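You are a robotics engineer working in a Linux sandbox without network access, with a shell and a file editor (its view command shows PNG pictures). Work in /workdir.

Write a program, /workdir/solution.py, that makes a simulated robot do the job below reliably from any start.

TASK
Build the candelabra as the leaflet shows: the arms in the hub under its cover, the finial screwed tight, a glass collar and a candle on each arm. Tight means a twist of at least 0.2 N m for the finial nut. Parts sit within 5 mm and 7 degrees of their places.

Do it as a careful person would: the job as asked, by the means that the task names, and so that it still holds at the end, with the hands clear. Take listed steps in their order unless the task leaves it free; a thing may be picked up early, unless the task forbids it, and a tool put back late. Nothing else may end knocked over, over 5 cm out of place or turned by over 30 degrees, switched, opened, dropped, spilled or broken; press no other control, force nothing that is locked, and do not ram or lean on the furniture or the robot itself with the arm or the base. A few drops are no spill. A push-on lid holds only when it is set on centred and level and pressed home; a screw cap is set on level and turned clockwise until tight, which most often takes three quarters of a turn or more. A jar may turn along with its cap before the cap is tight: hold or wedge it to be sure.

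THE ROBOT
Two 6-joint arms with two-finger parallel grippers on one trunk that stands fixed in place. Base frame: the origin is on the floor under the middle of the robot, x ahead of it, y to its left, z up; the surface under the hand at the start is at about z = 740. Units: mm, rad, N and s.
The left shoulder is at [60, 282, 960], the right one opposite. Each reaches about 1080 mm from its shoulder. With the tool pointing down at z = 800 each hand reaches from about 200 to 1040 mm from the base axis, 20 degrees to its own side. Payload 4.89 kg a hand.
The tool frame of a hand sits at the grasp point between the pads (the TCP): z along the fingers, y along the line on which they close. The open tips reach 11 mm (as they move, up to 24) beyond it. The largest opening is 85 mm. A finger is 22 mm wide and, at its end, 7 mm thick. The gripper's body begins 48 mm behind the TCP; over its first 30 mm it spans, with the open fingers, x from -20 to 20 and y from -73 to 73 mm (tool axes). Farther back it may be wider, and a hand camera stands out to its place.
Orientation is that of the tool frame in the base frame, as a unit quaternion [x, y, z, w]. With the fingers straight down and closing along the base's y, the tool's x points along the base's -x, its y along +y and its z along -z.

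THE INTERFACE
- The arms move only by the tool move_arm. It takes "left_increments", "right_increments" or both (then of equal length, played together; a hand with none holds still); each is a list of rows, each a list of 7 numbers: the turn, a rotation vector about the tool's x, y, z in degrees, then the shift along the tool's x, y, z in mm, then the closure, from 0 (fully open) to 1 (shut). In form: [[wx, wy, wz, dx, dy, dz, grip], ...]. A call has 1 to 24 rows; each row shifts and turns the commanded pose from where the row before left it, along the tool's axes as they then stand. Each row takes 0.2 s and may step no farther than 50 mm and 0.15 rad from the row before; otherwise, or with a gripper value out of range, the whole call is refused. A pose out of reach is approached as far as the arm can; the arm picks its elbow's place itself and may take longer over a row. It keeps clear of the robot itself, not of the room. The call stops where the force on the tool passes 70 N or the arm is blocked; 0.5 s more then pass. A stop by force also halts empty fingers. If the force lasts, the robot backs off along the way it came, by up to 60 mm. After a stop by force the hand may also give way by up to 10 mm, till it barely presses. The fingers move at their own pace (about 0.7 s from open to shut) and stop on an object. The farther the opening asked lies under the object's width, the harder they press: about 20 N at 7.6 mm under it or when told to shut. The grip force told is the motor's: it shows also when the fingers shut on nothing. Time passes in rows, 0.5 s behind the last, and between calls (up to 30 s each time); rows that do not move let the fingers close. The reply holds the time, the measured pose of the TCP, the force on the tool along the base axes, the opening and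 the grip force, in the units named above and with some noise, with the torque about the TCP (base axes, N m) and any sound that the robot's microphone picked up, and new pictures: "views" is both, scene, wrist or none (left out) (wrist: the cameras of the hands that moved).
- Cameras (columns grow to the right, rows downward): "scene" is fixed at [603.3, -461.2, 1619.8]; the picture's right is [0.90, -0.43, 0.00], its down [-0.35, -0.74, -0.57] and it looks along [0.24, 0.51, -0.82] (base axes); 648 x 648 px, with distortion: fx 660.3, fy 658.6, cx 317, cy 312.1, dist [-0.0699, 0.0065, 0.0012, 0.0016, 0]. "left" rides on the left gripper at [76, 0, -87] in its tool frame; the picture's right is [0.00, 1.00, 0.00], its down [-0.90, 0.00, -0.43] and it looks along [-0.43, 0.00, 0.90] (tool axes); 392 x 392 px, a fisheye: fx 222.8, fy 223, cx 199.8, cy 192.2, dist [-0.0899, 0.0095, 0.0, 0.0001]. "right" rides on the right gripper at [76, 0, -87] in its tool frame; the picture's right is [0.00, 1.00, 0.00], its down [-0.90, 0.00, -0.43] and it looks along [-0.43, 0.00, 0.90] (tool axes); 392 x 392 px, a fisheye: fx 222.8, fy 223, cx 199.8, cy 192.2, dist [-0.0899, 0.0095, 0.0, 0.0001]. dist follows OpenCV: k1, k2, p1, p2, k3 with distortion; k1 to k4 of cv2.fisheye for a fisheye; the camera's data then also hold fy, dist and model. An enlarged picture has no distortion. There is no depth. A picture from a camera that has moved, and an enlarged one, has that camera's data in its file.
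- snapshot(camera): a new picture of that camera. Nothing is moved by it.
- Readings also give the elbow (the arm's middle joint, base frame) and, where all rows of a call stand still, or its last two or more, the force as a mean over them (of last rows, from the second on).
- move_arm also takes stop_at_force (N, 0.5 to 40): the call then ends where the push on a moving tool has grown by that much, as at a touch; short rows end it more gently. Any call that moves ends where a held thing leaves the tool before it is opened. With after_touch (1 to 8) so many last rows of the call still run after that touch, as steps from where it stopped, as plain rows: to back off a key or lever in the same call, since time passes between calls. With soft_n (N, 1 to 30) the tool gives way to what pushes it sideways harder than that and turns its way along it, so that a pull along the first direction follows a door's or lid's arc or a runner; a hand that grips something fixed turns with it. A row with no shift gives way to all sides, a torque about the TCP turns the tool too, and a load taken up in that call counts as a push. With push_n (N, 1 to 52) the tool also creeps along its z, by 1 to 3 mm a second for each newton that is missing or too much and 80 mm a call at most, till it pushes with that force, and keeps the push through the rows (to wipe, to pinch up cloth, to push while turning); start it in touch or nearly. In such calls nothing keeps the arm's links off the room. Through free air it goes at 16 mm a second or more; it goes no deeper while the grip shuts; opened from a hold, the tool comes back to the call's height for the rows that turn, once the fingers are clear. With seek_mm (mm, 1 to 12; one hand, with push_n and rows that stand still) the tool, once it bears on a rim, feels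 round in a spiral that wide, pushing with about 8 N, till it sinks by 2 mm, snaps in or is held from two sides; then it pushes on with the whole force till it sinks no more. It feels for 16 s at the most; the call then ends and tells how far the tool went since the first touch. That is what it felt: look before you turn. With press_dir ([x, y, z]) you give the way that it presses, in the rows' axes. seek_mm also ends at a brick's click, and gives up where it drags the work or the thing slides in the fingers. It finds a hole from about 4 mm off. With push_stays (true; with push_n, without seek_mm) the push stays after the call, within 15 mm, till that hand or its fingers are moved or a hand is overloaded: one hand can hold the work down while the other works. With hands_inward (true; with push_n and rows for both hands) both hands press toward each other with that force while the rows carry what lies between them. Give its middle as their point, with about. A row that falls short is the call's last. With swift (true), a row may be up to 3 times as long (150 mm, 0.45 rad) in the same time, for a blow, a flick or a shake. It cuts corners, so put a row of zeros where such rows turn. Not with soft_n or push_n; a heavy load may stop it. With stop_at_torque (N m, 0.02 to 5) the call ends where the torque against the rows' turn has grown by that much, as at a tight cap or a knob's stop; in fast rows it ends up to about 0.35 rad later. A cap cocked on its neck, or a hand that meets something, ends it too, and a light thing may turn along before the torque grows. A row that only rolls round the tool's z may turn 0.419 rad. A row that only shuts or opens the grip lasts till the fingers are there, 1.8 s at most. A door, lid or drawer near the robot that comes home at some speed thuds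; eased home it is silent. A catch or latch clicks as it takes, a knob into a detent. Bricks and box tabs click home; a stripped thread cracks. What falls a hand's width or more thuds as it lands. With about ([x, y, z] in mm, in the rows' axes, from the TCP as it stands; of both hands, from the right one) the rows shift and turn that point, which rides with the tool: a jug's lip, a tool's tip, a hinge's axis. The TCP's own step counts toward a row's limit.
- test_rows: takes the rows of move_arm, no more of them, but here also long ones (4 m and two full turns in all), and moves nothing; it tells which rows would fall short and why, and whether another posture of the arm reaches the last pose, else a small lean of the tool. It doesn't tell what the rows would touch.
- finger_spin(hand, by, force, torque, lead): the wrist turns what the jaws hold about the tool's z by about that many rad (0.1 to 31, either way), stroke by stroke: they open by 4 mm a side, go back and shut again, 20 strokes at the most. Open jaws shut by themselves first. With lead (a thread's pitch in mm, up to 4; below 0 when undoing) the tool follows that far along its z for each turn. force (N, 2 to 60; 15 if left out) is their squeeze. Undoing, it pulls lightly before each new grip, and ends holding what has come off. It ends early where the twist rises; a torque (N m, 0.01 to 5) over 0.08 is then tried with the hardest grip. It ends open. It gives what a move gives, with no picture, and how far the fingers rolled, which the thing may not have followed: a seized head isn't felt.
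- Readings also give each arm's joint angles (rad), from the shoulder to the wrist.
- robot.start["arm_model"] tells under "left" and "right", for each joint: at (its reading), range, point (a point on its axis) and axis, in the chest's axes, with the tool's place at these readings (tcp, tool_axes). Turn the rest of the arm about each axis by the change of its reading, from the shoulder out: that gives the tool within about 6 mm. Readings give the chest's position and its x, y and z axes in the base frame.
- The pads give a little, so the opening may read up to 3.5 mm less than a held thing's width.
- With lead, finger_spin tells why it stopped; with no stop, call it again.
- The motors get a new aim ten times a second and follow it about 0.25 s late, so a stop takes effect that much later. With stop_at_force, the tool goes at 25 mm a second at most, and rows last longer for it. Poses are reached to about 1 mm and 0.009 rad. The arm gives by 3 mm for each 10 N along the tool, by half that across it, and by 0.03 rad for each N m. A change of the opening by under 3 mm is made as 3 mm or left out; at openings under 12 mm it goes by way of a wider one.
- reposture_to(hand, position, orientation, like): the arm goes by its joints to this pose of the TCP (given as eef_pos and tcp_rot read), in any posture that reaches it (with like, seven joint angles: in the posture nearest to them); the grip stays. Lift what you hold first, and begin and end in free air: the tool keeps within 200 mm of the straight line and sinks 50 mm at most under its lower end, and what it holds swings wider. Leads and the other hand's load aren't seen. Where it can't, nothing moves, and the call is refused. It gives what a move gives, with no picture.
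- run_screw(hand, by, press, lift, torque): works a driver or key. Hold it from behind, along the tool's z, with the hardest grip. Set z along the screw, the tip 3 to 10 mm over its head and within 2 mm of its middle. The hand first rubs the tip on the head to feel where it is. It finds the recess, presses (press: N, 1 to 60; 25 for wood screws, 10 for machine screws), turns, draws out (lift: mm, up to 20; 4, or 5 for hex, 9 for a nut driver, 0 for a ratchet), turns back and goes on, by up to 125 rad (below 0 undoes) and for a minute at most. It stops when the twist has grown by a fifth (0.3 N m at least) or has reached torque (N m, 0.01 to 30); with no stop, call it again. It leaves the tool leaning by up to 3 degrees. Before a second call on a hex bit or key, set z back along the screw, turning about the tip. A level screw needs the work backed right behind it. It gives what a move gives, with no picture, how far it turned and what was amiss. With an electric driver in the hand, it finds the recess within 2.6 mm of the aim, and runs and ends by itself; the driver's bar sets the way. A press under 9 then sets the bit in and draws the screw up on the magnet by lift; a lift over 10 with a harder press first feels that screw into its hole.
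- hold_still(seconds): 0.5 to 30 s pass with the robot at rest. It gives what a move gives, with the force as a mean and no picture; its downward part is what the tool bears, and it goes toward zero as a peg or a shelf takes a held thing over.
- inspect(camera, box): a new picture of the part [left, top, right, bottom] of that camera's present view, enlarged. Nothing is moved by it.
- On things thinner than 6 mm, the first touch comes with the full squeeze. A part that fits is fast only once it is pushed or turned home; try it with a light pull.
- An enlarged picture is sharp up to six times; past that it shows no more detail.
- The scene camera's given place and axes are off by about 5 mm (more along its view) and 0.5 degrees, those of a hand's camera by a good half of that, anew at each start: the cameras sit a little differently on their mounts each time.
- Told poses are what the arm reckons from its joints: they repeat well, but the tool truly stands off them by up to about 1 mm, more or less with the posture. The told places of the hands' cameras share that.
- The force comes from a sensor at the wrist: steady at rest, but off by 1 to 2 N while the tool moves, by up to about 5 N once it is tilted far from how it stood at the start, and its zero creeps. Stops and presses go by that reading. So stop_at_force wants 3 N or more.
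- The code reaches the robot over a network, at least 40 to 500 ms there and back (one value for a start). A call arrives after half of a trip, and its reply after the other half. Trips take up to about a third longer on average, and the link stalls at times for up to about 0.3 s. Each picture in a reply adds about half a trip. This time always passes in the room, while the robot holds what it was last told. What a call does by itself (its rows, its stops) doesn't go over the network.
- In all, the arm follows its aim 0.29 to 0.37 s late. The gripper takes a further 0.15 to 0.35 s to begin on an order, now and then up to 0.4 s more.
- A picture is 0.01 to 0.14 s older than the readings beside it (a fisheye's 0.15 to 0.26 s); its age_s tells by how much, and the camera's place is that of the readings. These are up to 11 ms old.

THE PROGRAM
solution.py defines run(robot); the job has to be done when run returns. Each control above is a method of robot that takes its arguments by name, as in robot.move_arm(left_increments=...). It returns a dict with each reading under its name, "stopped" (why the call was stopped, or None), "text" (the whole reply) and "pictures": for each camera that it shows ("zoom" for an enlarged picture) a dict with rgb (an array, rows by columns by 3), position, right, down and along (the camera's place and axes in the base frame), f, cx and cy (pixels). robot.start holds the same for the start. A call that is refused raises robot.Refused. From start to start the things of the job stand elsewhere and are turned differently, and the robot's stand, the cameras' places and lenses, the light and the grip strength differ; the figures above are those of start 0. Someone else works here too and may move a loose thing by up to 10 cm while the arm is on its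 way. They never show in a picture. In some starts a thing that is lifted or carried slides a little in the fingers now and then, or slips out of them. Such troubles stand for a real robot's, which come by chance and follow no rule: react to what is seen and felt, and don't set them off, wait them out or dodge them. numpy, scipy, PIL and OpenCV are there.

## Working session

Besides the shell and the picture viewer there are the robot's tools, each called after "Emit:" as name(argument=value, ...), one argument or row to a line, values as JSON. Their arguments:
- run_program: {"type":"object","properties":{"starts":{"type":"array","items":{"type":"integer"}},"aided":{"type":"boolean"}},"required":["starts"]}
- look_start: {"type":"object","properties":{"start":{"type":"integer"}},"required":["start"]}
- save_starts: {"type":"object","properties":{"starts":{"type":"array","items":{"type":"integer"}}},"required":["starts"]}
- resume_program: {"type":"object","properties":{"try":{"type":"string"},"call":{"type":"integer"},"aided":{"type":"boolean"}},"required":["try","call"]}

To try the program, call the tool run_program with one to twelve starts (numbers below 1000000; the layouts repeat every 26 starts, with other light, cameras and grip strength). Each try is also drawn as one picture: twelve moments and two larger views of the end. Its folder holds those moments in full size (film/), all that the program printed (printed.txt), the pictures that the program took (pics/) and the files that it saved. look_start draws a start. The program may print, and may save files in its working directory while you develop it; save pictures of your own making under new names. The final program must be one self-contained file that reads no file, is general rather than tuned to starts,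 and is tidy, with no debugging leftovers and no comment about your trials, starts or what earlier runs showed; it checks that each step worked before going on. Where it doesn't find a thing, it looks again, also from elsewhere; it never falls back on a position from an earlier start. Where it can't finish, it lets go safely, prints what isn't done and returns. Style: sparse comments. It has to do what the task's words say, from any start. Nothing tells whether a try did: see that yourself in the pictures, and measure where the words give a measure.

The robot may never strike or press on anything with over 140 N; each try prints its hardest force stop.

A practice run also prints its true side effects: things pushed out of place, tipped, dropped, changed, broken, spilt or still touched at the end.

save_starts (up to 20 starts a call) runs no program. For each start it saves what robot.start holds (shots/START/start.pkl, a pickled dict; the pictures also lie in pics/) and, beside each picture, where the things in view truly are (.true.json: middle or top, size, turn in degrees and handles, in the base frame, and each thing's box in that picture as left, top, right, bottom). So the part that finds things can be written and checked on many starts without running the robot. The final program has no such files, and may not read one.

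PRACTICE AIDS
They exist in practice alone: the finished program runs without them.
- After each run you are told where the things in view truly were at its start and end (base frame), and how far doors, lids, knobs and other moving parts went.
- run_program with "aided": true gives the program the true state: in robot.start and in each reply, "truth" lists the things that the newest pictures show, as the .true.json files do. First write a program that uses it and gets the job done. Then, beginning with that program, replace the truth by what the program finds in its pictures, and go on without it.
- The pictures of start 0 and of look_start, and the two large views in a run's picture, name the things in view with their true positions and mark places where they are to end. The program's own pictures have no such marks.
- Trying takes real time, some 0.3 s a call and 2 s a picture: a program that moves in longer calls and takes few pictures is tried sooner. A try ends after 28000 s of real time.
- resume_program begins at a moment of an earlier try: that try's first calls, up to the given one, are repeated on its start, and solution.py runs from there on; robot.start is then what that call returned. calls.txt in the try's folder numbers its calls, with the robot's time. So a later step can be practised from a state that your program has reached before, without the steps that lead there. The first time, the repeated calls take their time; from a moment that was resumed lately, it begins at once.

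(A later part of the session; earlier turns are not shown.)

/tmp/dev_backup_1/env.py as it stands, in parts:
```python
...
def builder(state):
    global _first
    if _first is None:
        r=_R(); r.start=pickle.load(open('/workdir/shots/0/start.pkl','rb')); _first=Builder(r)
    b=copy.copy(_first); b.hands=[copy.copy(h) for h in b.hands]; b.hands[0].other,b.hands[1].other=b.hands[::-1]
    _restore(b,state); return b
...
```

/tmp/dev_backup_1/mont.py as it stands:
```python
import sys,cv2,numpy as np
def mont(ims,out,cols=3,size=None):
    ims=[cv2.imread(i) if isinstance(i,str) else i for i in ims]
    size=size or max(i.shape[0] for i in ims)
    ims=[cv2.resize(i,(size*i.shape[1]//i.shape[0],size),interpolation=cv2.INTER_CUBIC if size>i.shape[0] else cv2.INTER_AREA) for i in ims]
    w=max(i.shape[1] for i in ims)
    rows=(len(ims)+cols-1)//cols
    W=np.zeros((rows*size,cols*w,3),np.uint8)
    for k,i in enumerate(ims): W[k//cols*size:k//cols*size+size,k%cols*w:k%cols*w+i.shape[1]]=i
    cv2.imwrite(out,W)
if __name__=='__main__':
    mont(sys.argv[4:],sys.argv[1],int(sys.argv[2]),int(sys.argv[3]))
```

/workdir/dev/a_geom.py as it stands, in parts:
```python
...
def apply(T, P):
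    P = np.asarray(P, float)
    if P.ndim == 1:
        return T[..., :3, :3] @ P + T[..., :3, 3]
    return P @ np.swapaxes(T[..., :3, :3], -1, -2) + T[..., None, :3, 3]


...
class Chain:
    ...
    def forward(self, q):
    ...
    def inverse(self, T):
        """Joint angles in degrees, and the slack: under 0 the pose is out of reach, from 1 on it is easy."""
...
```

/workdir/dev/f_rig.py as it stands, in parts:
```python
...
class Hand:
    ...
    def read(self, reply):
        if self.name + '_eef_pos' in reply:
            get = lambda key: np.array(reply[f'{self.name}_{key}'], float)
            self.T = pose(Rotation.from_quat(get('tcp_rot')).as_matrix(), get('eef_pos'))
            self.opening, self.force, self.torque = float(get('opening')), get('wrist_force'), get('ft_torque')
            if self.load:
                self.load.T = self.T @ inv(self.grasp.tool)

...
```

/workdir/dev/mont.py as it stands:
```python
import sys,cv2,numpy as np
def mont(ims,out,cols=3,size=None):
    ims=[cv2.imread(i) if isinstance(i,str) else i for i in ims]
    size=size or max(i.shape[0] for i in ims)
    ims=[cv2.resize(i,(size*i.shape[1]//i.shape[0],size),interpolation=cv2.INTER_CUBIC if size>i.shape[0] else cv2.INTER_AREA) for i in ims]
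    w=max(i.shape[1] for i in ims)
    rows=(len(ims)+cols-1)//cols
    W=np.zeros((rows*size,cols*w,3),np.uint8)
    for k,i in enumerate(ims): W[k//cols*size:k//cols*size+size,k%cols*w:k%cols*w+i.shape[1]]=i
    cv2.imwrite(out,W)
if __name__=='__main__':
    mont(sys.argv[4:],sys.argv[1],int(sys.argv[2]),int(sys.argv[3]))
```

```bash
cd /workdir/dev; cat d_vision.py e_search.py
```

```text
# ---------------------------------------------------------------- pictures

FINE = (2, 1.3, 0.8, 0.5, 0.35)


def edge_tensor(image):
    smooth = cv2.GaussianBlur(image, (0, 0), 0.7)
    gx, gy = cv2.Scharr(smooth, -1, 1, 0, scale=1 / 32), cv2.Scharr(smooth, -1, 0, 1, scale=1 / 32)
    return cv2.GaussianBlur(np.stack([(gx * gx - gy * gy).mean(-1), (2 * gx * gy).mean(-1)], -1), (0, 0), 0.6)


def edge_strength(slope, faint):
    return slope ** 2 / (slope ** 2 + faint ** 2) * (1 + np.minimum(slope, 0.15) / 0.15) / 2


class View:
    """A pinhole picture with its edge maps. `screens` are the shapes, with their poses, that may hide things in it."""

    def __init__(self, picture, camera, screens=()):
        self.camera, self.screens = camera, list(screens)
        self.f, self.centre = picture['f'], np.array([picture['cx'], picture['cy']])
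        self.rgb = picture['rgb']
        self.size = np.array(self.rgb.shape[1::-1])
        image = np.log(self.rgb.astype(np.float32) + 25)
        grey = image.mean(-1, keepdims=True)
        image = self.image = grey + 1.6 * (image - grey)
        self.levels, self.kept = [], np.ones(self.size[::-1], np.float32)
        for _ in range(4):
            self.levels.append(edge_tensor(image))
            image = cv2.pyrDown(image)
        self.faint = 0.012 + 2 * np.sqrt(np.percentile(norm(self.levels[0]), 20))

    def changed(self, **changes):
        view = copy.copy(self)
        view.__dict__.pop('relief', None)
        view.__dict__.update(changes)
        return view

    def behind(self, things):
        return self.changed(screens=self.screens + [(thing.shape, thing.T) for thing in things])

    def rubbed(self, dots):
        mask = np.ones_like(self.kept)
        for P, radius in dots:
            uv, depth = self.project(P)
            inside = ((uv > -10) & (uv < self.size + 10)).all(-1)
            for at, size in zip(np.round(uv[inside]).astype(int).tolist(), radius * self.f / depth[inside]):
                cv2.circle(mask, at, round(size), 0, -1)
        if mask.all():
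            return self
        levels = [tensor * mask[::2 ** k, ::2 ** k, None] for k, tensor in enumerate(self.levels)]
        return self.changed(kept=self.kept * mask, levels=levels)

    def relief(self):
        return Relief(self)

    @property
    def eye(self):
        return self.camera[:3, 3]

    def project(self, P):
        q = (P - self.eye) @ self.camera[:3, :3]
        depth = np.maximum(q[..., 2], 1.0)
        return self.centre + self.f * q[..., :2] / depth[..., None], depth

    def rays(self, uv):
        uv = (np.asarray(uv, float) - self.centre) / self.f
        return np.concatenate([uv, np.ones(uv.shape[:-1] + (1,))], -1) @ self.camera[:3, :3].T

    def at_height(self, uv, z):
        rays = self.rays(uv)
        return self.eye + rays * (z - self.eye[2]) / rays[..., 2:]

    def shows(self, P, border=3):
        uv, _ = self.project(P)
        inside = ((uv > border) & (uv < self.size - 1 - border)).all(-1)
        for shape, T in self.screens:
            if inside.any():
                back = inv(T)
                inside[inside] = ~shape.covers(apply(back, self.eye), apply(back, P[inside]))
        return inside

    def edges(self, shape, T, spacing=None):
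        P, N, weight, outline = shape.edges(apply(inv(T), self.eye), spacing)
        P, N = apply(T, P), N @ T[:3, :3].T
        seen = self.shows(P)
        return P[seen], N[seen], weight[seen], outline[seen], weight.sum()

    def search(self, P, N, width):
        """Offsets in mm along N of the picture's edges near the points, with their strengths."""
        uv, depth = self.project(P)
        normal = N @ self.camera[:3, :3]
        stretch = norm(normal[:, :2])
        normal = normal[:, :2] / stretch[:, None]
        pixel = depth / self.f * stretch
        span = 2.5 * width / np.median(pixel)
        tier = int(np.clip(np.ceil(np.log2(span / 9)), 0, len(self.levels) - 1))
        count = int(max(span / 2 ** tier, 5)) + 1
        steps = np.arange(-count, count + 1)
        at = (uv[:, None] / 2 ** tier + steps[:, None] * normal[:, None]).astype(np.float32)
        tensor = cv2.remap(self.levels[tier], at, None, cv2.INTER_LINEAR)
        energy = norm(tensor) + 1e-12
        wanted = np.stack([normal[:, 0] ** 2 - normal[:, 1] ** 2, 2 * normal[:, 0] * normal[:, 1]], -1)
        agree = np.maximum(np.sum(tensor * wanted[:, None], -1) / energy, 0)[:, 1:-1]
        g = np.sqrt(energy)
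        before, here, after = g[:, :-2], g[:, 1:-1], g[:, 2:]
        peak = (here >= before) & (here > after)
        shift = np.clip((before - after) / (2 * np.minimum(before - 2 * here + after, -1e-9)), -0.5, 0.5)
        strength = peak * agree ** 3 * edge_strength(here, self.faint)
        return (steps[1:-1] + shift) * (pixel * 2 ** tier)[:, None], strength, pixel


def match(view, P, N, width):
    offset, strength, pixel = view.search(P, N, width)
    width = np.maximum(width, 0.8 * pixel)[:, None]
    pull = strength * np.exp(-0.5 * (offset / width) ** 2)
    best = pull.max(1)
    share = pull ** 3 + 1e-12
    return np.sum(share * offset, 1) / share.sum(1), best, pixel


def tie_point(local, normal, through, sigma):
    return np.r_[local, 1.0], np.r_[normal, -np.dot(normal, through)], sigma


def tie_axis(local, normal, degrees):
    return np.r_[local, 0.0], np.r_[normal, 0.0], np.radians(degrees)


def standing(degrees=0.1):
    return [tie_axis(EZ, EX, degrees), tie_axis(EZ, EY, degrees), tie_point(np.zeros(3), EZ, TABLE * EZ, 0.7)]


def leash(shape, T, millimetres, degrees, axes=np.eye(3)):
    """Ties that keep the pose near T, along and about the columns of `axes`."""
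    a, shifts, turns = axes.T, np.broadcast_to(millimetres, 3), np.broadcast_to(degrees, 3)
    return [tie_point(shape.middle, a[k], apply(T, shape.middle), shifts[k]) for k in range(3)] + \
        [tie_axis(a[k - 2] @ T[:3, :3], a[k - 1], turns[k]) for k in range(3)]


def fit(shape, T, views, widths=(3, 2, 1.3, 0.8, 0.5, 0.35), ties=(), spacing=None, rounds=2):
    """Aligns the shape's edges with the views. Each tie holds a point or direction of it to a plane."""
    for width in widths:
        seen = [(view, view.edges(shape, T, spacing)) for view in views]
        start = T
        for _ in range(rounds):
            middle = apply(T, shape.middle)
            H, b = np.diag([1 / 0.15 ** 2] * 3 + [1 / 5.0 ** 2] * 3), np.zeros(6)
            D = T @ inv(start)
            for view, (P, N, weight, _, _) in seen:
                if len(P) < 5:
                    continue
                P, N = apply(D, P), N @ D[:3, :3].T
                offset, trust, pixel = match(view, P, N, width)
                J = np.c_[np.cross(P - middle, N), N]
                w = weight * trust / (0.15 + 0.25 * width ** 2 + 2 * pixel ** 2)
                H, b = H + (J.T * w) @ J, b + (J.T * w) @ offset
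            for local, plane, sigma in ties:
                X = T @ local
                J = np.r_[np.cross(X[:3] - X[3] * middle, plane[:3]), X[3] * plane[:3]] / sigma
                H, b = H + np.outer(J, J), b - J * (plane @ X) / sigma
            step = np.linalg.solve(H, b)
            T = moved(turned(T, step[:3], middle), step[3:])
    return T


def nudged(shape, T, view, degrees=0.15):
    """The pose, shifted across the line of sight so that it fits the view."""
    ray = unit(apply(T, shape.middle) - view.eye)
    across = unit(np.cross(ray, view.camera[:3, 0]))
    return fit(shape, T, [view], (3,) + FINE, leash(shape, T, (3, 3, 0.05), degrees, np.c_[np.cross(across, ray), across, ray]))


def support(shape, T, views, width=0.5):
    """How well the views bear the pose out in all zones of the shape, from 0 to 1."""
    found, total, shown = np.zeros(3), np.zeros(3), 0.0
    for view in views:
        P, N, weight, _, whole = view.edges(shape, T)
        if len(P) >= 5:
            trust = match(view, P, N, width)[1]
            chance = (match(view, P + 5 * width * N, N, width)[1] + match(view, P - 5 * width * N, N, width)[1]) / 2
            u, v = np.round(view.project(P)[0]).astype(int).T
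            zone = shape.zone(apply(inv(T), P))
            found += np.bincount(zone, weight * (trust - 0.5 * chance), 3)
            total += np.bincount(zone, weight * (0.35 + 0.65 * view.kept[v, u]), 3)
            shown += weight.sum() / whole
    if not shown:
        return 0.0
    share = np.sqrt(total) / np.sqrt(total).sum()
    return (np.prod((np.maximum(found / (total + 1), 0) + 0.03) ** share) - 0.03) * shown / (shown + 0.15)


# ---------------------------------------------------------------- finding things

CELL, LAYER, BINS, PLANE, PROBES = 3.0, 5.0, 8, 760.0, 20
BOARDS, GLASS = ('rack', 'tray'), ('bead', 'cover', 'collar')
STANDING = BOARDS + ('leaflet', 'foot')
STOCK = (['leaflet'], ['rack', 'tray'], ['foot'], ['collar'] * 3 + ['cover', 'bead'], ['hub'], ['candle'] * 3, ['arm'] * 3,
         ['finial'])
ROOM = np.array([(480.0, -800.0), (1200.0, 950.0)])


class Relief:
    """A view's edges as they fall on a level plane, one map for each direction of edge."""

    def __init__(self, view):
        self.eye = view.eye
        rays = view.rays(lattice([0, view.size[0]], [0, view.size[1]]))
        corners = view.eye[:2] + rays[:, :2] * (PLANE - view.eye[2]) / np.minimum(rays[:, 2:], -0.02)
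        self.low = np.clip(corners.min(0), ROOM[0], ROOM[1] - 30)
        self.count = np.maximum((np.minimum(corners.max(0), ROOM[1]) - self.low) / CELL, 10).astype(int)
        P = lattice(*[a + np.arange(2 * n) * CELL / 2 for a, n in zip(self.low, self.count)], [PLANE])
        P = P.reshape(*2 * self.count, 3)
        uv, depth = view.project(P)
        uv, blur = uv.astype(np.float32), 0.2 * CELL * view.f / np.median(depth)
        image = cv2.remap(cv2.GaussianBlur(view.image, (0, 0), blur), uv, None, cv2.INTER_LINEAR, borderMode=cv2.BORDER_REPLICATE)
        tensor = edge_tensor(image)
        energy = norm(tensor) + 1e-12
        seen = view.shows(P[::2, ::2].reshape(-1, 3)).reshape(self.count).astype(np.uint8)
        seen = cv2.erode(seen, np.ones((3, 3), np.uint8)).astype(np.float32)
        strength = edge_strength(np.sqrt(energy), view.faint + 0.01) * cv2.remap(view.kept, uv, None, cv2.INTER_LINEAR)
        self.maps = np.zeros((BINS + 1, *self.count + 2), np.int16)
        for k, a in enumerate(np.arange(BINS) * 2 * np.pi / BINS):
            edge = strength * np.maximum(tensor @ np.float32([-np.cos(a), np.sin(a)]) / energy, 0) ** 2
            edge = cv2.GaussianBlur(cv2.dilate(edge, np.ones((3, 3), np.uint8)), (0, 0), 1.0)[::2, ::2] * seen
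            self.maps[k, 1:-1, 1:-1] = 60 * (edge - 0.8 * cv2.GaussianBlur(edge, (0, 0), 4) * seen)
        self.maps[BINS, 1:-1, 1:-1] = 60 * cv2.GaussianBlur(seen, (0, 0), 4)

    def layer(self, xs, ys, z, which):
        scale = (self.eye[2] - PLANE) / max(self.eye[2] - z, 20)
        i, j = [np.clip(np.round((e + (v - e) * scale - low) / CELL).astype(int) + 1, 0, n + 1)
                for v, e, low, n in zip((xs, ys), self.eye, self.low, self.count)]
        return self.maps[which].take(i, -2).take(j, -1)


def sweep_tile(shape, reliefs, low, count, ground):
    heights = ground - ((shape.skin - shape.middle) @ shape.rests[:, 2].T).min(0)
    margin = int(shape.reach / CELL) + 2
    xs, ys = [a + np.arange(-margin, n + margin + 1) * CELL for a, n in zip(low, count)]
    total = np.zeros((len(heights), 3, count[0] * len(ys)), np.int16)
    cover = np.zeros(count)
    for relief in reliefs:
        seen = relief.layer(xs[margin:-margin - 1], ys[margin:-margin - 1], PLANE, BINS) / 60
        if seen.mean() < 0.1:
            continue
        cover += seen
        sight = unit(relief.eye - [*(low + count * CELL / 2), PLANE])
        P, N = np.einsum('tij,tkpj->ktpi', shape.rests, [shape.glimpse(d) for d in sight @ shape.rests])
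        tiers, tier = np.unique(np.round((P[..., 2] + heights[:, None]) / LAYER), return_inverse=True)
        volume = np.array([relief.layer(xs, ys, z, slice(BINS)) for z in tiers * LAYER])
        i, j = np.moveaxis(np.round(P[..., :2] / CELL).astype(int) + margin, -1, 0)
        turn = np.round(heading(N) * BINS / 180).astype(int) % BINS
        first = np.ravel_multi_index((tier.reshape(i.shape), turn, i, j), volume.shape)
        windows = np.lib.stride_tricks.sliding_window_view(volume.ravel(), total.shape[2])
        for row, index in zip(total, first):
            row += windows[index.reshape(3, -1)].sum(1, dtype=np.int16)
    total = total.reshape(len(heights), 3, count[0], -1)[..., :count[1]] / np.float32(60 * PROBES * (cover + 0.7))
    total, odds, found = np.prod(np.maximum(total, 0) + 0.02, 1), shape.likelihood(shape.rests), []
    for odd in np.unique(odds):
        kind = np.flatnonzero(odds == odd)
        score, best = odd * np.cbrt(total[kind].max(0)) - 0.02, kind[total[kind].argmax(0)]
        for i, j in np.argwhere((score == ndimage.maximum_filter(score, 5)) & (score > 0.03)):
            R, middle = shape.rests[best[i, j]], [xs[i + margin], ys[j + margin], heights[best[i, j]]]
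            found.append((score[i, j], pose(R, middle - R @ shape.middle)))
    return found


def sweep(shape, views, low, high, ground=TABLE + 5):
    """Rough poses of the shape at rest with its middle between the corners, the likeliest first."""
    reliefs = [view.relief for view in views]
    low, span = np.asarray(low, float), np.subtract(high, low)
    tiles = np.ceil(span / 150)
    count = np.ceil(span / tiles / CELL).astype(int)
    found = [hit for tile in lattice(*map(np.arange, tiles))
             for hit in sweep_tile(shape, reliefs, low + tile * count * CELL, count, ground)]
    return sorted(found, key=lambda hit: -hit[0])


class Thing:
    def __init__(self, shape, T):
        self.shape, self.name, self.T = shape, shape.name, T
        self.score, self.lost, self.seat = 0.0, False, None

    @property
    def middle(self):
        return apply(self.T, self.shape.middle)

    @property
    def skin(self):
        return apply(self.T, self.shape.skin)

    def distance(self, P):
        return self.shape.distance(apply(inv(self.T), P))

    def near(self, others, gap=0.0):
        return [o for o in others if o is not self and norm(o.middle - self.middle) < o.shape.reach + self.shape.reach + gap]

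    def intrudes(self, others, depth):
        for other in self.near(others):
            gaps = other.distance(self.skin)
            if gaps.min() < -depth or (other.name not in BOARDS and np.mean(gaps < 2) > 0.2):
                return True
        return False


class Group:
    """Things that are fitted as one shape, in the frame of the base."""

    def __init__(self, things):
        self.things, self.middle = things, np.mean([thing.middle for thing in things], 0)

    def edges(self, eye, spacing):
        found = []
        for thing in self.things:
            P, N, weight, outline = thing.shape.edges(apply(inv(thing.T), eye), spacing)
            P, N, seen = apply(thing.T, P), N @ thing.T[:3, :3].T, np.ones(len(P), bool)
            for other in thing.near(self.things, 200):
                seen &= ~other.shape.covers(apply(inv(other.T), eye), apply(inv(other.T), P))
            found.append((P[seen], N[seen], weight[seen], outline[seen]))
        return [np.concatenate(column) for column in zip(*found)]

    def zone(self, P):
        return np.zeros(len(P), int)


def colours(views, P):
    """The logarithm of the colour at the points in each view, NaN where it doesn't show them."""
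    found = np.full((len(views), len(P), 3), np.nan)
    for row, view in zip(found, views):
        seen = view.shows(P)
        u, v = np.round(view.project(P[seen])[0]).astype(int).T
        row[seen] = np.log(view.rgb[v, u] + 10.0)
    return found


def table_corners(views):
    xs, ys = np.arange(520, 960, 3.0), np.arange(*ROOM[:, 1], 3.0)
    c = np.ma.masked_invalid(colours(views, lattice(xs, ys, [TABLE]))).mean(0).filled(0).reshape(len(xs), len(ys), 3)
    red, warmth = c[..., 0], c[..., 0] - c[..., 2]
    inner = np.ix_(xs > 640, np.abs(ys - 100) < 400)
    wood = (warmth > np.percentile(warmth[inner], 75) - 0.3) & (red > np.median(red[inner]) - 0.4)
    runs, _ = ndimage.label(ndimage.binary_closing(wood.mean(0) > 0.2, np.ones(9)))
    across = runs == np.bincount(runs)[1:].argmax() + 1
    return np.array([(xs[wood[:, across].mean(1) > 0.25][0], ys[across][0]), (1040, ys[across][-1])])


def without(views, things, table=None, fixtures=False):
    """Copies of the views with the edges of known things rubbed out."""
    rubbed = []
    for view in views:
        dots = []
        for thing in things:
            rim, skin = view.edges(thing.shape, thing.T)[0], thing.skin
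            if thing.name in BOARDS:
                plate = np.abs(apply(inv(thing.T), rim)).max(1) > 118
                rim, skin = (rim, skin[skin[:, 2] > BOARD + 3]) if fixtures else (rim[plate], skin[:0])
            dots += [(rim, 3.0), (skin, 1.5 * thing.shape.step)]
        if table is not None:
            (x0, y0), (x1, y1) = table
            dots.append((resample([(x1, y0, TABLE), (x0, y0, TABLE), (x0, y1, TABLE), (x1, y1, TABLE)], 3.0), 5.0))
        rubbed.append(view.rubbed(dots))
    return rubbed


def facing(thing, views):
    return [v for v in views if v.shows(thing.skin[::7]).mean() > (0.3 if thing.shape.reach < 100 else 0.1)]


def glassy(thing, views):
    c = colours(views, thing.skin).reshape(-1, 3)
    c = c[np.isfinite(c[:, 0])]
    return np.mean((c[:, 2] > c[:, 1] + 0.1) & (c[:, 0] > c[:, 1] + 0.3)) if len(c) else 0.0


def rate(thing, views, width=0.7):
    thing.score = support(thing.shape, thing.T, facing(thing, views), width) * thing.shape.likelihood(thing.T)
    return thing.score


def candidates(shape, views, known, low, high, seeds=(), tries=10, barred=()):
    """Things of that shape that the views may show at rest among the known ones."""
    found = []
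    for T in [*seeds, *(T for _, T in sweep(shape, views, low, high))]:
        thing = Thing(shape, T)
        if any(other.shape is shape and norm(other.middle - thing.middle) < 25 for other in barred):
            continue
        near = facing(thing, views)
        if not near or all(Thing(shape, moved(T, dz * EZ)).intrudes(known, 7) for dz in (0, 7)):
            continue
        if (glassy(thing, near) < 0.06) if shape.name in GLASS else (glassy(thing, near) > 0.25):
            continue
        thing.T = fit(shape, T, near, (3, 2, 1.4, 1, 0.7), standing() if shape.name in STANDING else (), 2.5)
        if TABLE - 9 < thing.skin[:, 2].min() < TABLE + 35:
            found.append(thing)
        tries -= 1
        if tries <= 0:
            break
    return found


def bores(bead, views):
    """Poses of the bead, either way up, with its bore at the darkest spots that the views show on it."""
    R, shape, found = attitudes_all(4), bead.shape, []
    rings = np.array([radius * level(around(45)) + BEAD_HEIGHT / 2 * EZ for radius in (1.5, 3.2, 7.5)]).reshape(-1, 3)
    for view in views:
        near = R[angle(R[:, :, 2], view.eye - bead.middle) < 62]
        red = colours([view], apply(pose(near, bead.middle), rings).reshape(-1, 3))[0, :, 0].reshape(-1, 3, 8)
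        dark = np.nan_to_num(np.percentile(red[:, 2], 20, 1) - np.percentile(red[:, :2], 70, (1, 2)))
        for _ in range(2):
            best = near[dark.argmax()]
            found += [pose(flip, bead.middle - flip @ shape.middle) for flip in best @ rot(EX, [0, 180]) if dark.max() > 0.05]
            dark[angle(near[:, :, 2], best[:, 2]) < 20] = 0
    return [Thing(shape, fit(shape, T, views, FINE)) for T in found]


def mouth(bead, views):
    """How plainly the most direct view shows the end of the bore, which is chamfered on the underside; and its slant."""
    view = max(views, key=lambda view: abs(unit(view.eye - bead.middle) @ bead.T[:3, 2]))
    slant, ring = angle(view.eye - bead.middle, bead.T[:3, 2]), level(around(8))
    P = apply(bead.T, 4.5 * ring + BEAD_HEIGHT * EZ if slant < 90 else 6.1 * ring)
    N = unit(np.cross(np.cross(EZ, ring) @ bead.T[:3, :3].T, view.eye - P))
    return np.median(match(view, P, N, 0.35)[1]) * (1 if slant < 90 else 2.5), min(slant, 180 - slant)


def holders(name, known):
    places = {('tray', 'candle'): [(x, 85, 8) for x in (-75, 0, 75)], ('rack', 'arm'): [(-98, y, 37.5) for y in (-80, 0, 80)]}
    return [thing.T @ pose(p=p) for thing in known for p in places.get((thing.name, name), [])]
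```

```bash
cd /workdir/dev; cat z_debug.py env.py fake.py build.py ed.py
```

```text
# ================================================================ development only
import pickle, time, traceback, os
np.set_printoptions(precision=2, suppress=True, linewidth=200)
_T0 = time.time()
_NAMES = {'candelabra foot': 'foot', 'glass bead': 'bead', 'arm hub': 'hub', 'candelabra arm': 'arm', 'hub cover': 'cover',
          'glass collar': 'collar', 'finial nut': 'finial', 'short candle': 'candle'}
Rig.count, Rig.truth, Rig.clock, Rig.base_count = 0, (), 0.0, 0

def _fmt(x):
    if isinstance(x, (float, np.floating)): return f'{x:.2f}'
    if isinstance(x, np.ndarray): return '[' + ' '.join(f'{v:.2f}' for v in x.ravel()) + ']'
    if isinstance(x, (list, tuple)): return '(' + ', '.join(_fmt(v) for v in x) + ')'
    return str(x)

def _note(self, *a):
    with open('log.txt', 'a') as f:
        f.write(f'{self.count:4d} {time.time() - _T0:5.0f}s ' + ' '.join(_fmt(x) for x in a) + '\n')

def _trace(self, control, arguments, reply):
    self.count += 1; self.last = reply
    self.clock = reply.get('time_s', self.clock)
    if reply.get('truth') and control == 'inspect': self.truth = reply['truth']
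    with open('trace.txt', 'a') as f:
        a = {k: (len(v) if k.endswith('increments') else v) for k, v in arguments.items() if k != 'box'}
        h = arguments.get('hand') or arguments.get('camera') or ('left' if 'left_increments' in arguments else 'right' if 'right_increments' in arguments else None)
        f.write(f"{self.count} t={self.clock} {control} {a} " + (' '.join(f"{reply.get(h + '_' + k)}" for k in ('eef_pos', 'wrist_force', 'ft_torque', 'opening')) if h and control != 'inspect' else '') + f" {reply.get('stopped') or ''} "
                + ' | '.join(l for l in reply['text'].split('\n') if not l.startswith(('left_', 'right_', 'time_s', 'chest', 'truth')))[:300] * (control != 'inspect') + '\n')

def _state(self):
    ix = lambda t: None if t is None or t not in self.things else self.things.index(t)
    return dict(count=self.count, clock=self.clock, table=self.table, things=[(t.name, t.T, t.score, t.lost, ix(t.seat)) for t in self.things],
                built=[ix(t) for t in self.built], hands=[(h.T, h.opening, h.mount, h.closure, ix(h.load), h.grasp and tuple(h.grasp)) for h in self.hands])

def _restore(self, s):
    self.count, self.table = s['count'], s['table']
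    self.things = [Thing(self.kit[n], T) for n, T, *_ in s['things']]
    for t, (_, _, t.score, t.lost, k) in zip(self.things, s['things']):
        t.seat = None if k is None else self.things[k]
    self.built = [self.things[k] for k in s['built']]
    for h, (h.T, h.opening, h.mount, h.closure, k, g) in zip(self.hands, s['hands']):
        h.load, h.grasp = None if k is None else self.things[k], g and Grasp(*g)
    self.failed, self.attitude = [], np.eye(3)

def _keep(self, view, hand):
    with open('views.pkl', 'ab') as f:
        pickle.dump(dict(state=_state(self), hand=hand.name, f=view.f, cx=view.centre[0], cy=view.centre[1], camera=view.camera,
                         truth=self.truth, jpg=cv2.imencode('.webp', view.rgb, [cv2.IMWRITE_WEBP_QUALITY, 101])[1] if KEEP_RGB else None), f)

def _checkpoint(self, tag='step', **extra):
    pickle.dump(dict(_state(self), start=self.first, extra=extra, tag=tag), open(f'state_{self.count}.pkl', 'wb'))
    self.note('CHECKPOINT', tag, len(self.built), 't=', self.clock)
    self.extra = extra
    if STOP(self, tag): raise SystemExit

def _compare(self, thing):
    c = [t for t in self.truth if _NAMES.get(t['name']) == thing.name]
    if c:
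        t = min(c, key=lambda t: norm(thing.middle - t['centre']))
        self.note('   truth', thing.name, 'at', thing.middle, 'err', thing.middle - t['centre'], 'tilt', angle(thing.T[:3, 2], EZ), t['tilt'], 'yaw', heading(thing.T[:3, 0]), t['yaw'])

def _halt(self, trouble):
    self.troubles = getattr(self, 'troubles', 0) + 1
    _checkpoint(self, 'trouble')
    if self.troubles > MAX_TROUBLES: raise SystemExit

Rig.note, Rig.trace, Rig.keep, Rig.checkpoint, Rig.compare, Rig.halt = _note, _trace, _keep, _checkpoint, _compare, _halt
RESUME, MAX_TROUBLES, KEEP_RGB, EXPERIMENT = None, 99, False, None
STOP = lambda self, tag: False

class _Start:
    def __init__(self, robot, start): self.__dict__.update(robot=robot, start=start)
    def __getattr__(self, k): return getattr(self.robot, k)

def run(robot):
    b = None
    try:
        if RESUME:
            s = pickle.load(open(RESUME, 'rb'))
            b = Builder(_Start(robot, s['start'])); b.first = s['start']; _restore(b, s)
            for h in b.hands: h.read(robot.start)
            if EXPERIMENT: EXPERIMENT(b, s['extra'])
            else: b.assemble()
        else:
            b = Builder(robot)
            b.first = {k: v for k, v in robot.start.items() if k not in ('pictures', 'truth')}
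            b.first['pictures'] = {k: {a: x for a, x in p.items() if a != 'rgb'} for k, p in robot.start['pictures'].items()}
            EXPERIMENT(b, {}) if EXPERIMENT else b.build()
        print('BUILT', len(b.built), f'{time.time() - _T0:.0f}s')
    except SystemExit:
        print('halted at', len(b.built), f'{time.time() - _T0:.0f}s')
    except Trouble as e:
        b.clear_off(); print('GAVE UP', len(b.built), e)
    except Exception:
        print(traceback.format_exc()[-1200:])
import sys,glob,pickle,time,json,os
sys.path.insert(0,'/workdir/dev')
for _f in sorted(glob.glob('/workdir/dev/[a-j]_*.py'))+['/workdir/dev/z_debug.py']: exec(compile(open(_f).read(),_f,'exec'))
from mont import mont
Rig.note=lambda self,*a: print(*[_fmt(x) for x in a])
class _R:
    class Refused(Exception): pass
def rundir(run): return run if isinstance(run,str) and '/' in run else glob.glob(f'/workdir/runs/{run}*')[0]
def records(run):
    out={}
    with open(rundir(run)+'/views.pkl','rb') as f:
        while True:
            try: r=pickle.load(f)
            except EOFError: return out
            r['dir']=rundir(run); out[r['state']['count']]=r
_first=None
def builder(state):
    global _first
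    if _first is None:
        r=_R(); r.start=pickle.load(open('/workdir/shots/0/start.pkl','rb')); _first=Builder(r)
    b=copy.copy(_first); b.hands=[copy.copy(h) for h in b.hands]; b.hands[0].other,b.hands[1].other=b.hands[::-1]
    _restore(b,state); return b
def pic_of(r):
    fs=sorted(glob.glob(r['dir']+'/pics/*_zoom.png'))
    k=sorted(records(r['dir'])).index(r['state']['count'])
    return cv2.imread(fs[k])[...,::-1].copy()
def view_of(r):
    b=builder(r['state']); h=b.hands[HANDS.index(r['hand'])]
    return View(dict(r,rgb=pic_of(r)),r['camera']).behind(h.body()[:1]+h.other.body())
def draw(view,items,scale=1,crop=None):
    im=cv2.resize(view.rgb[...,::-1],None,fx=scale,fy=scale,interpolation=cv2.INTER_CUBIC)
    U=[]
    for shape,T in items:
        P,N,w,o,_=view.edges(shape,T)
        uv=(view.project(P)[0]+.5)*scale-.5; U.append(uv)
        for u,oo in zip(uv,o): cv2.circle(im,(int(round(u[0])),int(round(u[1]))),1,(0,255,0) if oo else (255,255,0),-1)
    if crop and len(np.concatenate(U)):
        U=np.concatenate(U); c=(U.min(0)+U.max(0))/2; r=(U.max(0)-U.min(0)).max()/2*crop+5
        im=cv2.getRectSubPix(im,(int(2*r),int(2*r)),tuple(c))
    return im
def show(run,counts,out='/workdir/m1.png',cols=3,size=440,model=True,crop=None):
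    R=records(run); ims=[]
    for c in counts:
        v=view_of(R[c]); b=builder(R[c]['state'])
        im=draw(v,[(t.shape,t.T) for t in b.things if t.name in ORDER and model]); cv2.putText(im,str(c),(5,25),0,.8,(0,0,255),2); ims.append(im)
    mont(ims,out,cols,size)
def replay_examine(run,counts,name):
    R=records(run); b=builder(R[counts[0]]['state']); V=[view_of(R[c]) for c in counts]; b.truth=R[counts[-1]]['truth']
    P=V[0].eye+0; ray=unit(V[0].rays(V[0].size/2))
    thing=min([t for t in b.things if t.name==name],key=lambda t:norm(np.cross(t.middle-P,ray)))
    it=iter([V[:2],V[2:3],V[3:]]); b.look_around=lambda *a,**k: next(it); b.grip=lambda *a:None
    return b,thing,V,b.examine(thing)
"""kinematic dry run of the whole program on saved survey poses: python3 dev/fake.py layouts [jitter-seed]"""
exec(open('/workdir/dev/env.py').read())
class DV:
    def __init__(s,c): s.camera=c; s.eye=c[:3,3]
    def behind(s,t): list(t); return s
    def changed(s,**k): return s
fit=lambda shape,T,*a,**k: T
support=lambda *a,**k: 0.6
def rate(t,*a): t.score=0.6; return 0.6
without=lambda v,*a: v
candidates=lambda shape,views,known,low,high,seeds=(),*a,**k: [Thing(shape,seeds[0])]
class Fake(Builder):
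    def call(self,control,**a):
        self.count+=1; self.last={'left_grip_force':0,'right_grip_force':0,'stopped':None}
        if control=='move_arm':
            for h in self.hands:
                for r in a.get(h.name+'_increments',()):
                    assert norm(np.array(r[3:6]))<=50 and np.radians(norm(np.array(r[:3])))<=0.15,r
                    T=h.T@pose(Rotation.from_rotvec(np.radians(r[:3])).as_matrix(),r[3:6]); self.clock+=0.2
                    if 'stop_at_force' in a and h.load and self.floor is not None and (T@inv(h.grasp.tool))[2,3]<self.floor: return dict(stopped='force')
                    h.T=T
                    h.opening=max(85*(1-r[6]),self.width if r[6]>.99 else 0) if not(r[6]>.99 and h.load) else h.grasp.width
                    if h.load: h.load.T=h.T@inv(h.grasp.tool)
                    if h.chain.inverse(h.T)[1]<-0.05: self.events.append('UNREACH')
        self.clock+=0.7
        return {'stopped':'torque' if control=='finger_spin' and a['by']<20 else None,'fingers rolled':min(a.get('by',0)-(5 if a.get('by',0)<20 else 0),16)}
    floor=None; width=0
    def close_on(self,h,t,g): self.width=g.width; super().close_on(h,t,g)
    def lower(self,h,place,spin):
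        self.floor=place.point[2]+THREAD*(place.name=='finial')-0.5
        try: return super().lower(h,place,spin)
        finally: self.floor=None
    def picture(self,h,P,size): self.pics+=1; return DV(h.T@h.mount)
    def calibrate(self,h): h.mount=MOUNT.copy()
    def find_bore(self,h,b,v,n): return b
    def take_stock(self):
        self.survey(); self.things=self.given; self.table=np.array([(602.,-520),(1040,735)])
    def check_load(self,h,v): return RNG.random()>0.2
    def note(self,*a):
        if a[0]=='take': self.events.append(f'{a[1]}:{a[2][0]}')
        elif a[0] in('hand over','put down'): self.events.append(a[0].upper().replace(' ','_'))
        elif a[0]=='TROUBLE': self.events.append('!!'+a[1])
    def checkpoint(self,*a,**k): pass
    def compare(self,t): pass
    def halt(self,t):
        self.troubles=getattr(self,'troubles',0)+1
        if self.troubles>3: raise SystemExit
def dry(n,change=None):
    r=_R(); r.start=pickle.load(open(f'/workdir/shots/{n}/start.pkl','rb')); b=Fake(r); b.events=[]; b.pics=0
    b.given=[Thing(b.kit[k[0]],k[1]) for k in pickle.load(open(f'/workdir/dev/known/known{n}.pkl','rb'))]
    if change: change(b)
    t0=time.time()
    try: b.build(); res='ok'
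    except SystemExit: res='HALT'
    except Trouble as e: res='GAVE UP'
    print(n,res,len(b.built),f'{time.time()-t0:.0f}s calls {b.count} pics {b.pics} sim {b.clock:.0f}',' '.join(b.events),flush=True)
    return b
RNG=np.random.default_rng(0)
if __name__=='__main__' and sys.argv[1:]:
    for n in map(int,sys.argv[1].split(',')): dry(n)
"""build.py final | build.py [python statements appended to the dev build] ; @file appends a file"""
import sys,glob,re
src=''.join(open(f).read() for f in sorted(glob.glob('/workdir/dev/[a-j]_*.py')))
if sys.argv[1:]==['final']:
    src=''.join(l for l in src.splitlines(True) if not l.rstrip().endswith('#D'))
else:
    src+=open('/workdir/dev/z_debug.py').read()+'\n'+'\n'.join(open(a[1:]).read() if a[0]=='@' else a for a in sys.argv[1:])+'\n'
compile(src,'solution.py','exec')
open('/workdir/solution.py','w').write(src)
print(len(src.splitlines()),'lines')
def sub(f,a,b,n=1):
    f='/workdir/dev/'+f+'.py'
    s=open(f).read(); assert s.count(a)>=1,(f,a); assert n==0 or s.count(a)==1,('many',f,a); open(f,'w').write(s.replace(a,b))
def block(f,start,end,new):
    p='/workdir/dev/'+f+'.py'; s=open(p).read(); a=s.index(start); b=s.index(end,a+1) if end else len(s)
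    open(p,'w').write(s[:a]+new+s[b:])
```

```bash
cd /workdir/runs/020_start2; ls | head -40; cut -c1-170 log.txt | grep -v "aligned\|CHECKPOINT\|examined\|recheck\|gripped" | tail -32; tail -12 trace.txt | cut -c1-330
```

```text
calls.txt
film
film.png
log.txt
pics
printed.txt
solution.py
state_132.pkl
state_140.pkl
state_159.pkl
state_165.pkl
state_192.pkl
state_198.pkl
state_237.pkl
state_243.pkl
state_282.pkl
state_288.pkl
state_308.pkl
state_313.pkl
state_334.pkl
state_338.pkl
state_340.pkl
state_342.pkl
state_344.pkl
state_346.pkl
state_348.pkl
state_350.pkl
state_91.pkl
trace.txt
views.pkl
 265   524s measured arm 0.32 [-0.55 0.12 1.32] [-0.44 0.23 0.17]
 265   524s    truth arm at [718.67 -80.20 877.86] err [-0.33 -0.20 -2.14] tilt 44.64 45 yaw 149.71 150.00
 271   537s set on arm right [668.65 120.19 856.15] 29.50 0.40
 274   543s load arm True 0.26 0.30 [0.37 0.05 0.14]
 275   545s tracked hub False [0.37 -0.39 0.03] [0.00 0.02 -0.81] 0.41
 281   556s tracked hub True [0.20 -0.09 -0.06] [-0.03 0.06 1.24] 0.43
 281   557s tracked hub True [-0.01 0.06 0.02] [-0.01 0.06 0.53] 0.48
 281   559s measured arm 0.29 [-0.11 0.47 -2.27] [0.01 -2.34 -0.31]
 281   559s    truth arm at [628.89 97.36 895.92] err [-0.11 -0.64 -0.08] tilt 2.09 0 yaw -149.18 -149.00
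 283   566s lowered 1.78 [-0.20 0.10 1.20] [-0.04 -0.01 0.00]
 287   572s confirm arm [0.27 -0.78 -0.31] [0.63 0.58 -1.06] 0.27
 287   572s    truth arm at [629.22 95.51 861.30] err [0.22 0.51 0.30] tilt 1.85 1 yaw -148.84 -148.00
 295   583s    truth cover at [696.70 -198.27 758.44] err [-0.30 -0.27 -0.56] tilt 0.02 0 yaw 0.01 -61.00
 295   583s take cover right (54, 0.00, (3.50, 0)) 80 0.02 0.00
 303   594s set on cover right [685.37 130.92 866.44] 72 0.15
 306   601s load cover True 0.64 0.67 [-0.31 -0.18 -0.24]
 307   603s tracked foot True [-0.03 -0.94 0.09] [-0.00 0.00 0.00] 0.41
 309   612s lowered 0.37 [-0.30 0.40 1.50] [-0.08 -0.05 -0.02]
 313   617s confirm cover [-0.17 -1.08 0.29] [-2.92 1.81 0.14] 0.54
 313   617s    truth cover at [685.35 129.99 877.53] err [0.35 -0.01 -0.47] tilt 0.03 0 yaw 15.00 -47.00
 320   627s    truth finial at [699.77 -271.87 760.28] err [-0.23 0.13 -0.72] tilt 89.70 90 yaw -142.55 38.00
 320   642s take finial right (27, 0.60, (3, 330)) 53 59.70 30.00
 329   667s put down finial [675.41 -33.02 753.77]
 332   680s down [675.81 -33.12 752.33] [0.10 0.20 0.30]
 334   682s TROUBLE the finial cannot be brought to its place in this grasp
 338   687s TROUBLE the right arm did not get there: None
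 340   689s TROUBLE the right arm did not get there: None
 342   691s TROUBLE the right arm did not get there: None
 344   692s TROUBLE the right arm did not get there: None
 346   694s TROUBLE the right arm did not get there: None
 348   696s TROUBLE the right arm did not get there: None
 350   698s TROUBLE the right arm did not get there: None
339 t=728.5 move_arm {'right_increments': 9} [430.7, 16.7, 786.7] [0.1, 0.5, -0.3] [0.0, -0.05, -0.15] 84.7  right hand out of reach, approached as far as the arm can: row 1 (row 1: the arm would meet the robot's body; short by 42.0 mm and 0.0 rad) | right joints allow a turn about the tool's z of: [4.887, -1.047]
340 t=730.3 hold_still {'seconds': 1.0}   
341 t=731.5 move_arm {'right_increments': 9} [430.8, 16.7, 786.6] [0.5, 0.2, -0.5] [0.02, -0.05, -0.14] 84.7  right hand out of reach, approached as far as the arm can: row 1 (row 1: the arm would meet the robot's body; short by 43.0 mm and 0.0 rad) | right joints allow a turn about the tool's z of: [4.887, -1.047]
342 t=733.4 hold_still {'seconds': 1.0}   
343 t=734.6 move_arm {'right_increments': 9} [430.8, 16.7, 786.6] [0.3, 0.1, 0.0] [0.03, -0.01, -0.12] 84.7  right hand out of reach, approached as far as the arm can: row 1 (row 1: the arm would meet the robot's body; short by 43.0 mm and 0.0 rad) | right joints allow a turn about the tool's z of: [4.887, -1.047]
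344 t=736.5 hold_still {'seconds': 1.0}   
345 t=737.6 move_arm {'right_increments': 9} [430.8, 16.7, 786.6] [0.1, 0.2, -0.1] [0.02, -0.03, -0.12] 84.7  right hand out of reach, approached as far as the arm can: row 1 (row 1: the arm would meet the robot's body; short by 43.0 mm and 0.0 rad) | right joints allow a turn about the tool's z of: [4.887, -1.047]
346 t=739.5 hold_still {'seconds': 1.0}   
347 t=740.8 move_arm {'right_increments': 9} [430.8, 16.7, 786.6] [0.3, 0.1, -0.1] [0.04, -0.03, -0.11] 84.7  right hand out of reach, approached as far as the arm can: row 1 (row 1: the arm would meet the robot's body; short by 43.0 mm and 0.0 rad) | right joints allow a turn about the tool's z of: [4.887, -1.047]
348 t=742.6 hold_still {'seconds': 1.0}   
349 t=743.8 move_arm {'right_increments': 9} [430.8, 16.7, 786.6] [0.2, 0.4, -0.3] [0.0, -0.05, -0.14] 84.7  right hand out of reach, approached as far as the arm can: row 1 (row 1: the arm would meet the robot's body; short by 43.0 mm and 0.0 rad) | right joints allow a turn about the tool's z of: [4.887, -1.047]
350 t=745.7 hold_still {'seconds': 1.0}   
```

```bash
cd /workdir; python3 - <<'E'
import pickle,numpy as np
s=pickle.load(open('shots/0/start.pkl','rb'))
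print([k for k in s]); 
print(s['text'][:1500] if 'text' in s else '')
np.set_printoptions(precision=2,suppress=True,linewidth=160)
for k,v in s['arm_model']['right'].items(): print(k,np.array(v) if not isinstance(v,str) else v)
E
```

```text
['stopped', 'text', 'time_s', 'left_eef_pos', 'left_tcp_rot', 'left_wrist_force', 'left_ft_torque', 'left_opening', 'left_grip_force', 'left_joint angles', 'left_elbow', 'right_eef_pos', 'right_tcp_rot', 'right_wrist_force', 'right_ft_torque', 'right_opening', 'right_grip_force', 'right_joint angles', 'right_elbow', 'chest position', 'chest axes', 'pictures', 'arm_model']
time_s: 0.0
left_eef_pos: [571.6, 284.5, 1059.9]
left_tcp_rot: [0.0, 1.0, 0.0, 0.0]
left_wrist_force: [0.0, 0.0, 0.0]
left_ft_torque: [0.0, 0.0, 0.0]
left_opening: 85.1
left_grip_force: 0.1
left_joint angles: [0.003, 0.068, 0.0, 1.714, 1.782, 1.571, 0.003]
left_elbow: [88.9, 413.0, 1383.8]
right_eef_pos: [610.6, -191.3, 1080.0]
right_tcp_rot: [0.0, 1.0, 0.0, 0.0]
right_wrist_force: [0.0, 0.0, 0.0]
right_ft_torque: [0.0, 0.0, 0.0]
right_opening: 85.1
right_grip_force: 0.1
right_joint angles: [0.168, 0.22, 0.0, 1.485, 1.705, 1.571, 0.168]
right_elbow: [150.0, -398.0, 1375.0]
chest position: [0.2, -0.0, 960.0]
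chest axes: [[1.0, 0.0, 0.0], [0.0, 1.0, 0.0], [0.0, 0.0, 1.0]]
at [0.17 0.22 0.   1.49 1.71 1.57 0.17]
range [[-2.97  2.97]
 [-1.66  1.95]
 [ 0.    0.  ]
 [ 0.03  2.86]
 [-1.15  4.76]
 [-2.97  2.97]
 [-3.05  3.05]]
point [[  60.  -420.     0. ]
 [  37.1 -283.9    0. ]
 [  37.1 -283.9    0. ]
 [ 150.1 -397.7  414.8]
 [ 533.2 -333.2  362.1]
 [ 512.1 -207.9  362.1]
 [ 610.7 -191.3  262.1]]
axis [[ 0.    0.    1.  ]
 [-0.17  0.99  0.  ]
 [ 0.    0.    0.  ]
 [-0.17  0.99  0.  ]
 [ 0.17 -0.99  0.  ]
 [-0.99 -0.17 -0.  ]
 [ 0.    0.   -1.  ]]
slides [False False False False False False False]
tcp [ 610.7 -191.3  120.1]
tool_axes [[-1.  0. -0.]
 [ 0.  1.  0.]
 [ 0.  0. -1.]]
```

```bash
cd /workdir/runs/020_start2; grep -E "^(32[1-9]|33[0-8]) " trace.txt | cut -c1-300; ls film; cd /workdir; python3 - <<'E'
exec(open('/workdir/dev/env.py').read())
for n in (334,340):
    b=builder(pickle.load(open(f'/workdir/runs/020_start2/state_{n}.pkl','rb')))
    for h in b.hands:
        print(h.name,h.T[:3,3],h.T[:3,2],h.T[:3,0],h.chain.inverse(h.T)); print(h.chain.forward(h.joints)[1], apply(h.T,(0,0,-242)))
E
```

```text
321 t=683.5 move_arm {'right_increments': 1} [777.8, -346.2, 833.3] [0.2, 0.7, -0.4] [-0.02, 0.01, 0.05] 52.7  right joints allow a turn about the tool's z of: [3.84, -2.269]
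322 t=689.5 move_arm {'right_increments': 24} [659.7, -213.6, 851.4] [1.0, 0.6, 0.0] [0.01, 0.04, -0.2] 52.7  right joints allow a turn about the tool's z of: [4.887, -1.047]
323 t=690.7 move_arm {'right_increments': 1} [656.2, -215.3, 808.7] [1.1, 0.9, -0.2] [-0.03, 0.04, -0.24] 52.7  right joints allow a turn about the tool's z of: [4.887, -1.047]
324 t=692.0 hold_still {'seconds': 0.5}   
325 t=692.0 inspect {'camera': 'right'}   
326 t=694.1 move_arm {'right_increments': 3} [684.1, -251.5, 781.5] [0.9, 1.1, -0.4] [-0.08, 0.01, -0.24] 52.7  right joints allow a turn about the tool's z of: [5.061, -0.873]
327 t=696.7 move_arm {'right_increments': 8, 'stop_at_force': 6} [695.6, -266.1, 770.9] [1.1, 0.9, 0.2] [0.0, 0.08, -0.24] 52.7  right joints allow a turn about the tool's z of: [5.236, -0.873]
328 t=699.1 move_arm {'right_increments': 1} [695.8, -266.9, 770.9] [1.0, 0.8, -0.5] [-0.06, 0.02, -0.21] 26.9  right joints allow a turn about the tool's z of: [5.236, -0.873]
329 t=700.8 move_arm {'right_increments': 4, 'stop_at_force': 22} [695.5, -266.5, 790.8] [1.4, 0.8, -1.1] [-0.06, 0.03, -0.28] 26.9  right joints allow a turn about the tool's z of: [5.236, -0.873]
330 t=710.3 move_arm {'right_increments': 16} [650.6, -22.5, 788.6] [0.3, 0.1, -1.0] [0.02, -0.06, -0.1] 26.9  right joints allow a turn about the tool's z of: [5.411, -0.524]
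331 t=712.5 move_arm {'right_increments': 6, 'stop_at_force': 4} [650.9, -22.8, 768.7] [-0.2, 0.2, -0.6] [0.01, -0.05, -0.08] 26.9  right joints allow a turn about the tool's z of: [5.411, -0.524]
332 t=715.5 move_arm {'right_increments': 12, 'stop_at_force': 3} [651.0, -22.7, 763.0] [0.1, 0.2, 0.3] [0.02, -0.02, -0.1] 26.9 stopped in row 11 (right hand): the force on the tool changed by as much as was asked; the commanded pose now lies on the row's line, as far along as the tool got right jo
333 t=717.3 move_arm {'right_increments': 1} [651.0, -22.7, 763.0] [0.2, 0.3, 0.1] [0.01, 0.0, -0.13] 44.9  right joints allow a turn about the tool's z of: [5.411, -0.524]
334 t=719.1 move_arm {'right_increments': 4} [590.0, 1.8, 799.4] [0.4, 0.0, -0.7] [0.01, -0.08, -0.1] 44.9  right joints allow a turn about the tool's z of: [5.236, -0.698]
335 t=721.6 move_arm {'right_increments': 7, 'stop_at_force': 22} [566.5, 11.9, 814.0] [0.7, 0.2, -0.7] [0.0, -0.07, -0.14] 44.9  right joints allow a turn about the tool's z of: [5.236, -0.698]
336 t=723.3 move_arm {'right_increments': 1} [566.5, 11.9, 814.1] [0.5, 0.3, -0.5] [-0.01, -0.07, -0.16] 84.7  right joints allow a turn about the tool's z of: [5.236, -0.698]
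337 t=725.5 move_arm {'right_increments': 14} [430.5, 16.7, 785.5] [0.3, 0.2, -0.4] [0.02, -0.04, -0.13] 84.7  right hand out of reach, approached as far as the arm can: row 4 (row 4: the arm would meet the robot's body; short by 36.0 mm and 0.0 rad) | right joints allow a turn about the tool's z of
338 t=727.3 hold_still {'seconds': 1.0}   
00_0s.png
01_23s.png
02_74s.png
03_114s.png
04_147s.png
05_183s.png
06_231s.png
07_290s.png
08_368s.png
09_486s.png
10_603s.png
11_746s.png
left [ 560.2  470.  1080.3] [ 0. -0. -1.] [-1. -0. -0.] (array([-21.39,  -0.52,  99.76,  99.42,  89.81, -21.39]), np.float64(2.7123885964687173))
[[  56.63  418.6  1384.98]
 [ 416.88  559.71 1322.  ]
 [ 466.12  434.01 1322.  ]
 [ 559.23  470.48 1322.3 ]] [ 559.23  470.48 1322.3 ]
right [590.    1.8 799.4] [ 0.81 -0.33 -0.49] [ 0.45 -0.19  0.87] (array([  43.3 ,   53.24,  101.72,  191.41,  142.26, -132.76]), np.float64(0.6297815195423744))
[[ 308.01 -186.48 1214.33]
 [ 428.76  -72.7   859.16]
 [ 336.17   25.55  859.16]
 [ 394.72   80.72  918.57]] [394.72  80.72 918.57]
left [ 560.2  470.  1080.4] [ 0.01 -0.   -1.  ] [-1.   -0.   -0.01] (array([-21.41,  -0.58,  99.84,  99.54,  89.77, -21.41]), np.float64(2.7107128192032905))
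[[  56.18  418.42 1384.98]
 [ 416.37  559.66 1321.91]
 [ 465.65  433.98 1321.91]
 [ 558.75  470.48 1322.4 ]] [ 558.75  470.48 1322.4 ]
right [430.8  16.7 786.6] [ 0.79 -0.33 -0.51] [ 0.47 -0.2   0.86] (array([  56.58,   46.61,  114.83,  179.2 ,  147.38, -110.64]), np.float64(0.42462548821884666))
[[ 230.29 -162.21 1251.96]
 [ 298.99  -58.08  880.34]
 [ 186.31   16.27  880.34]
 [ 238.76   95.76  910.83]] [238.76  95.76 910.83]
```

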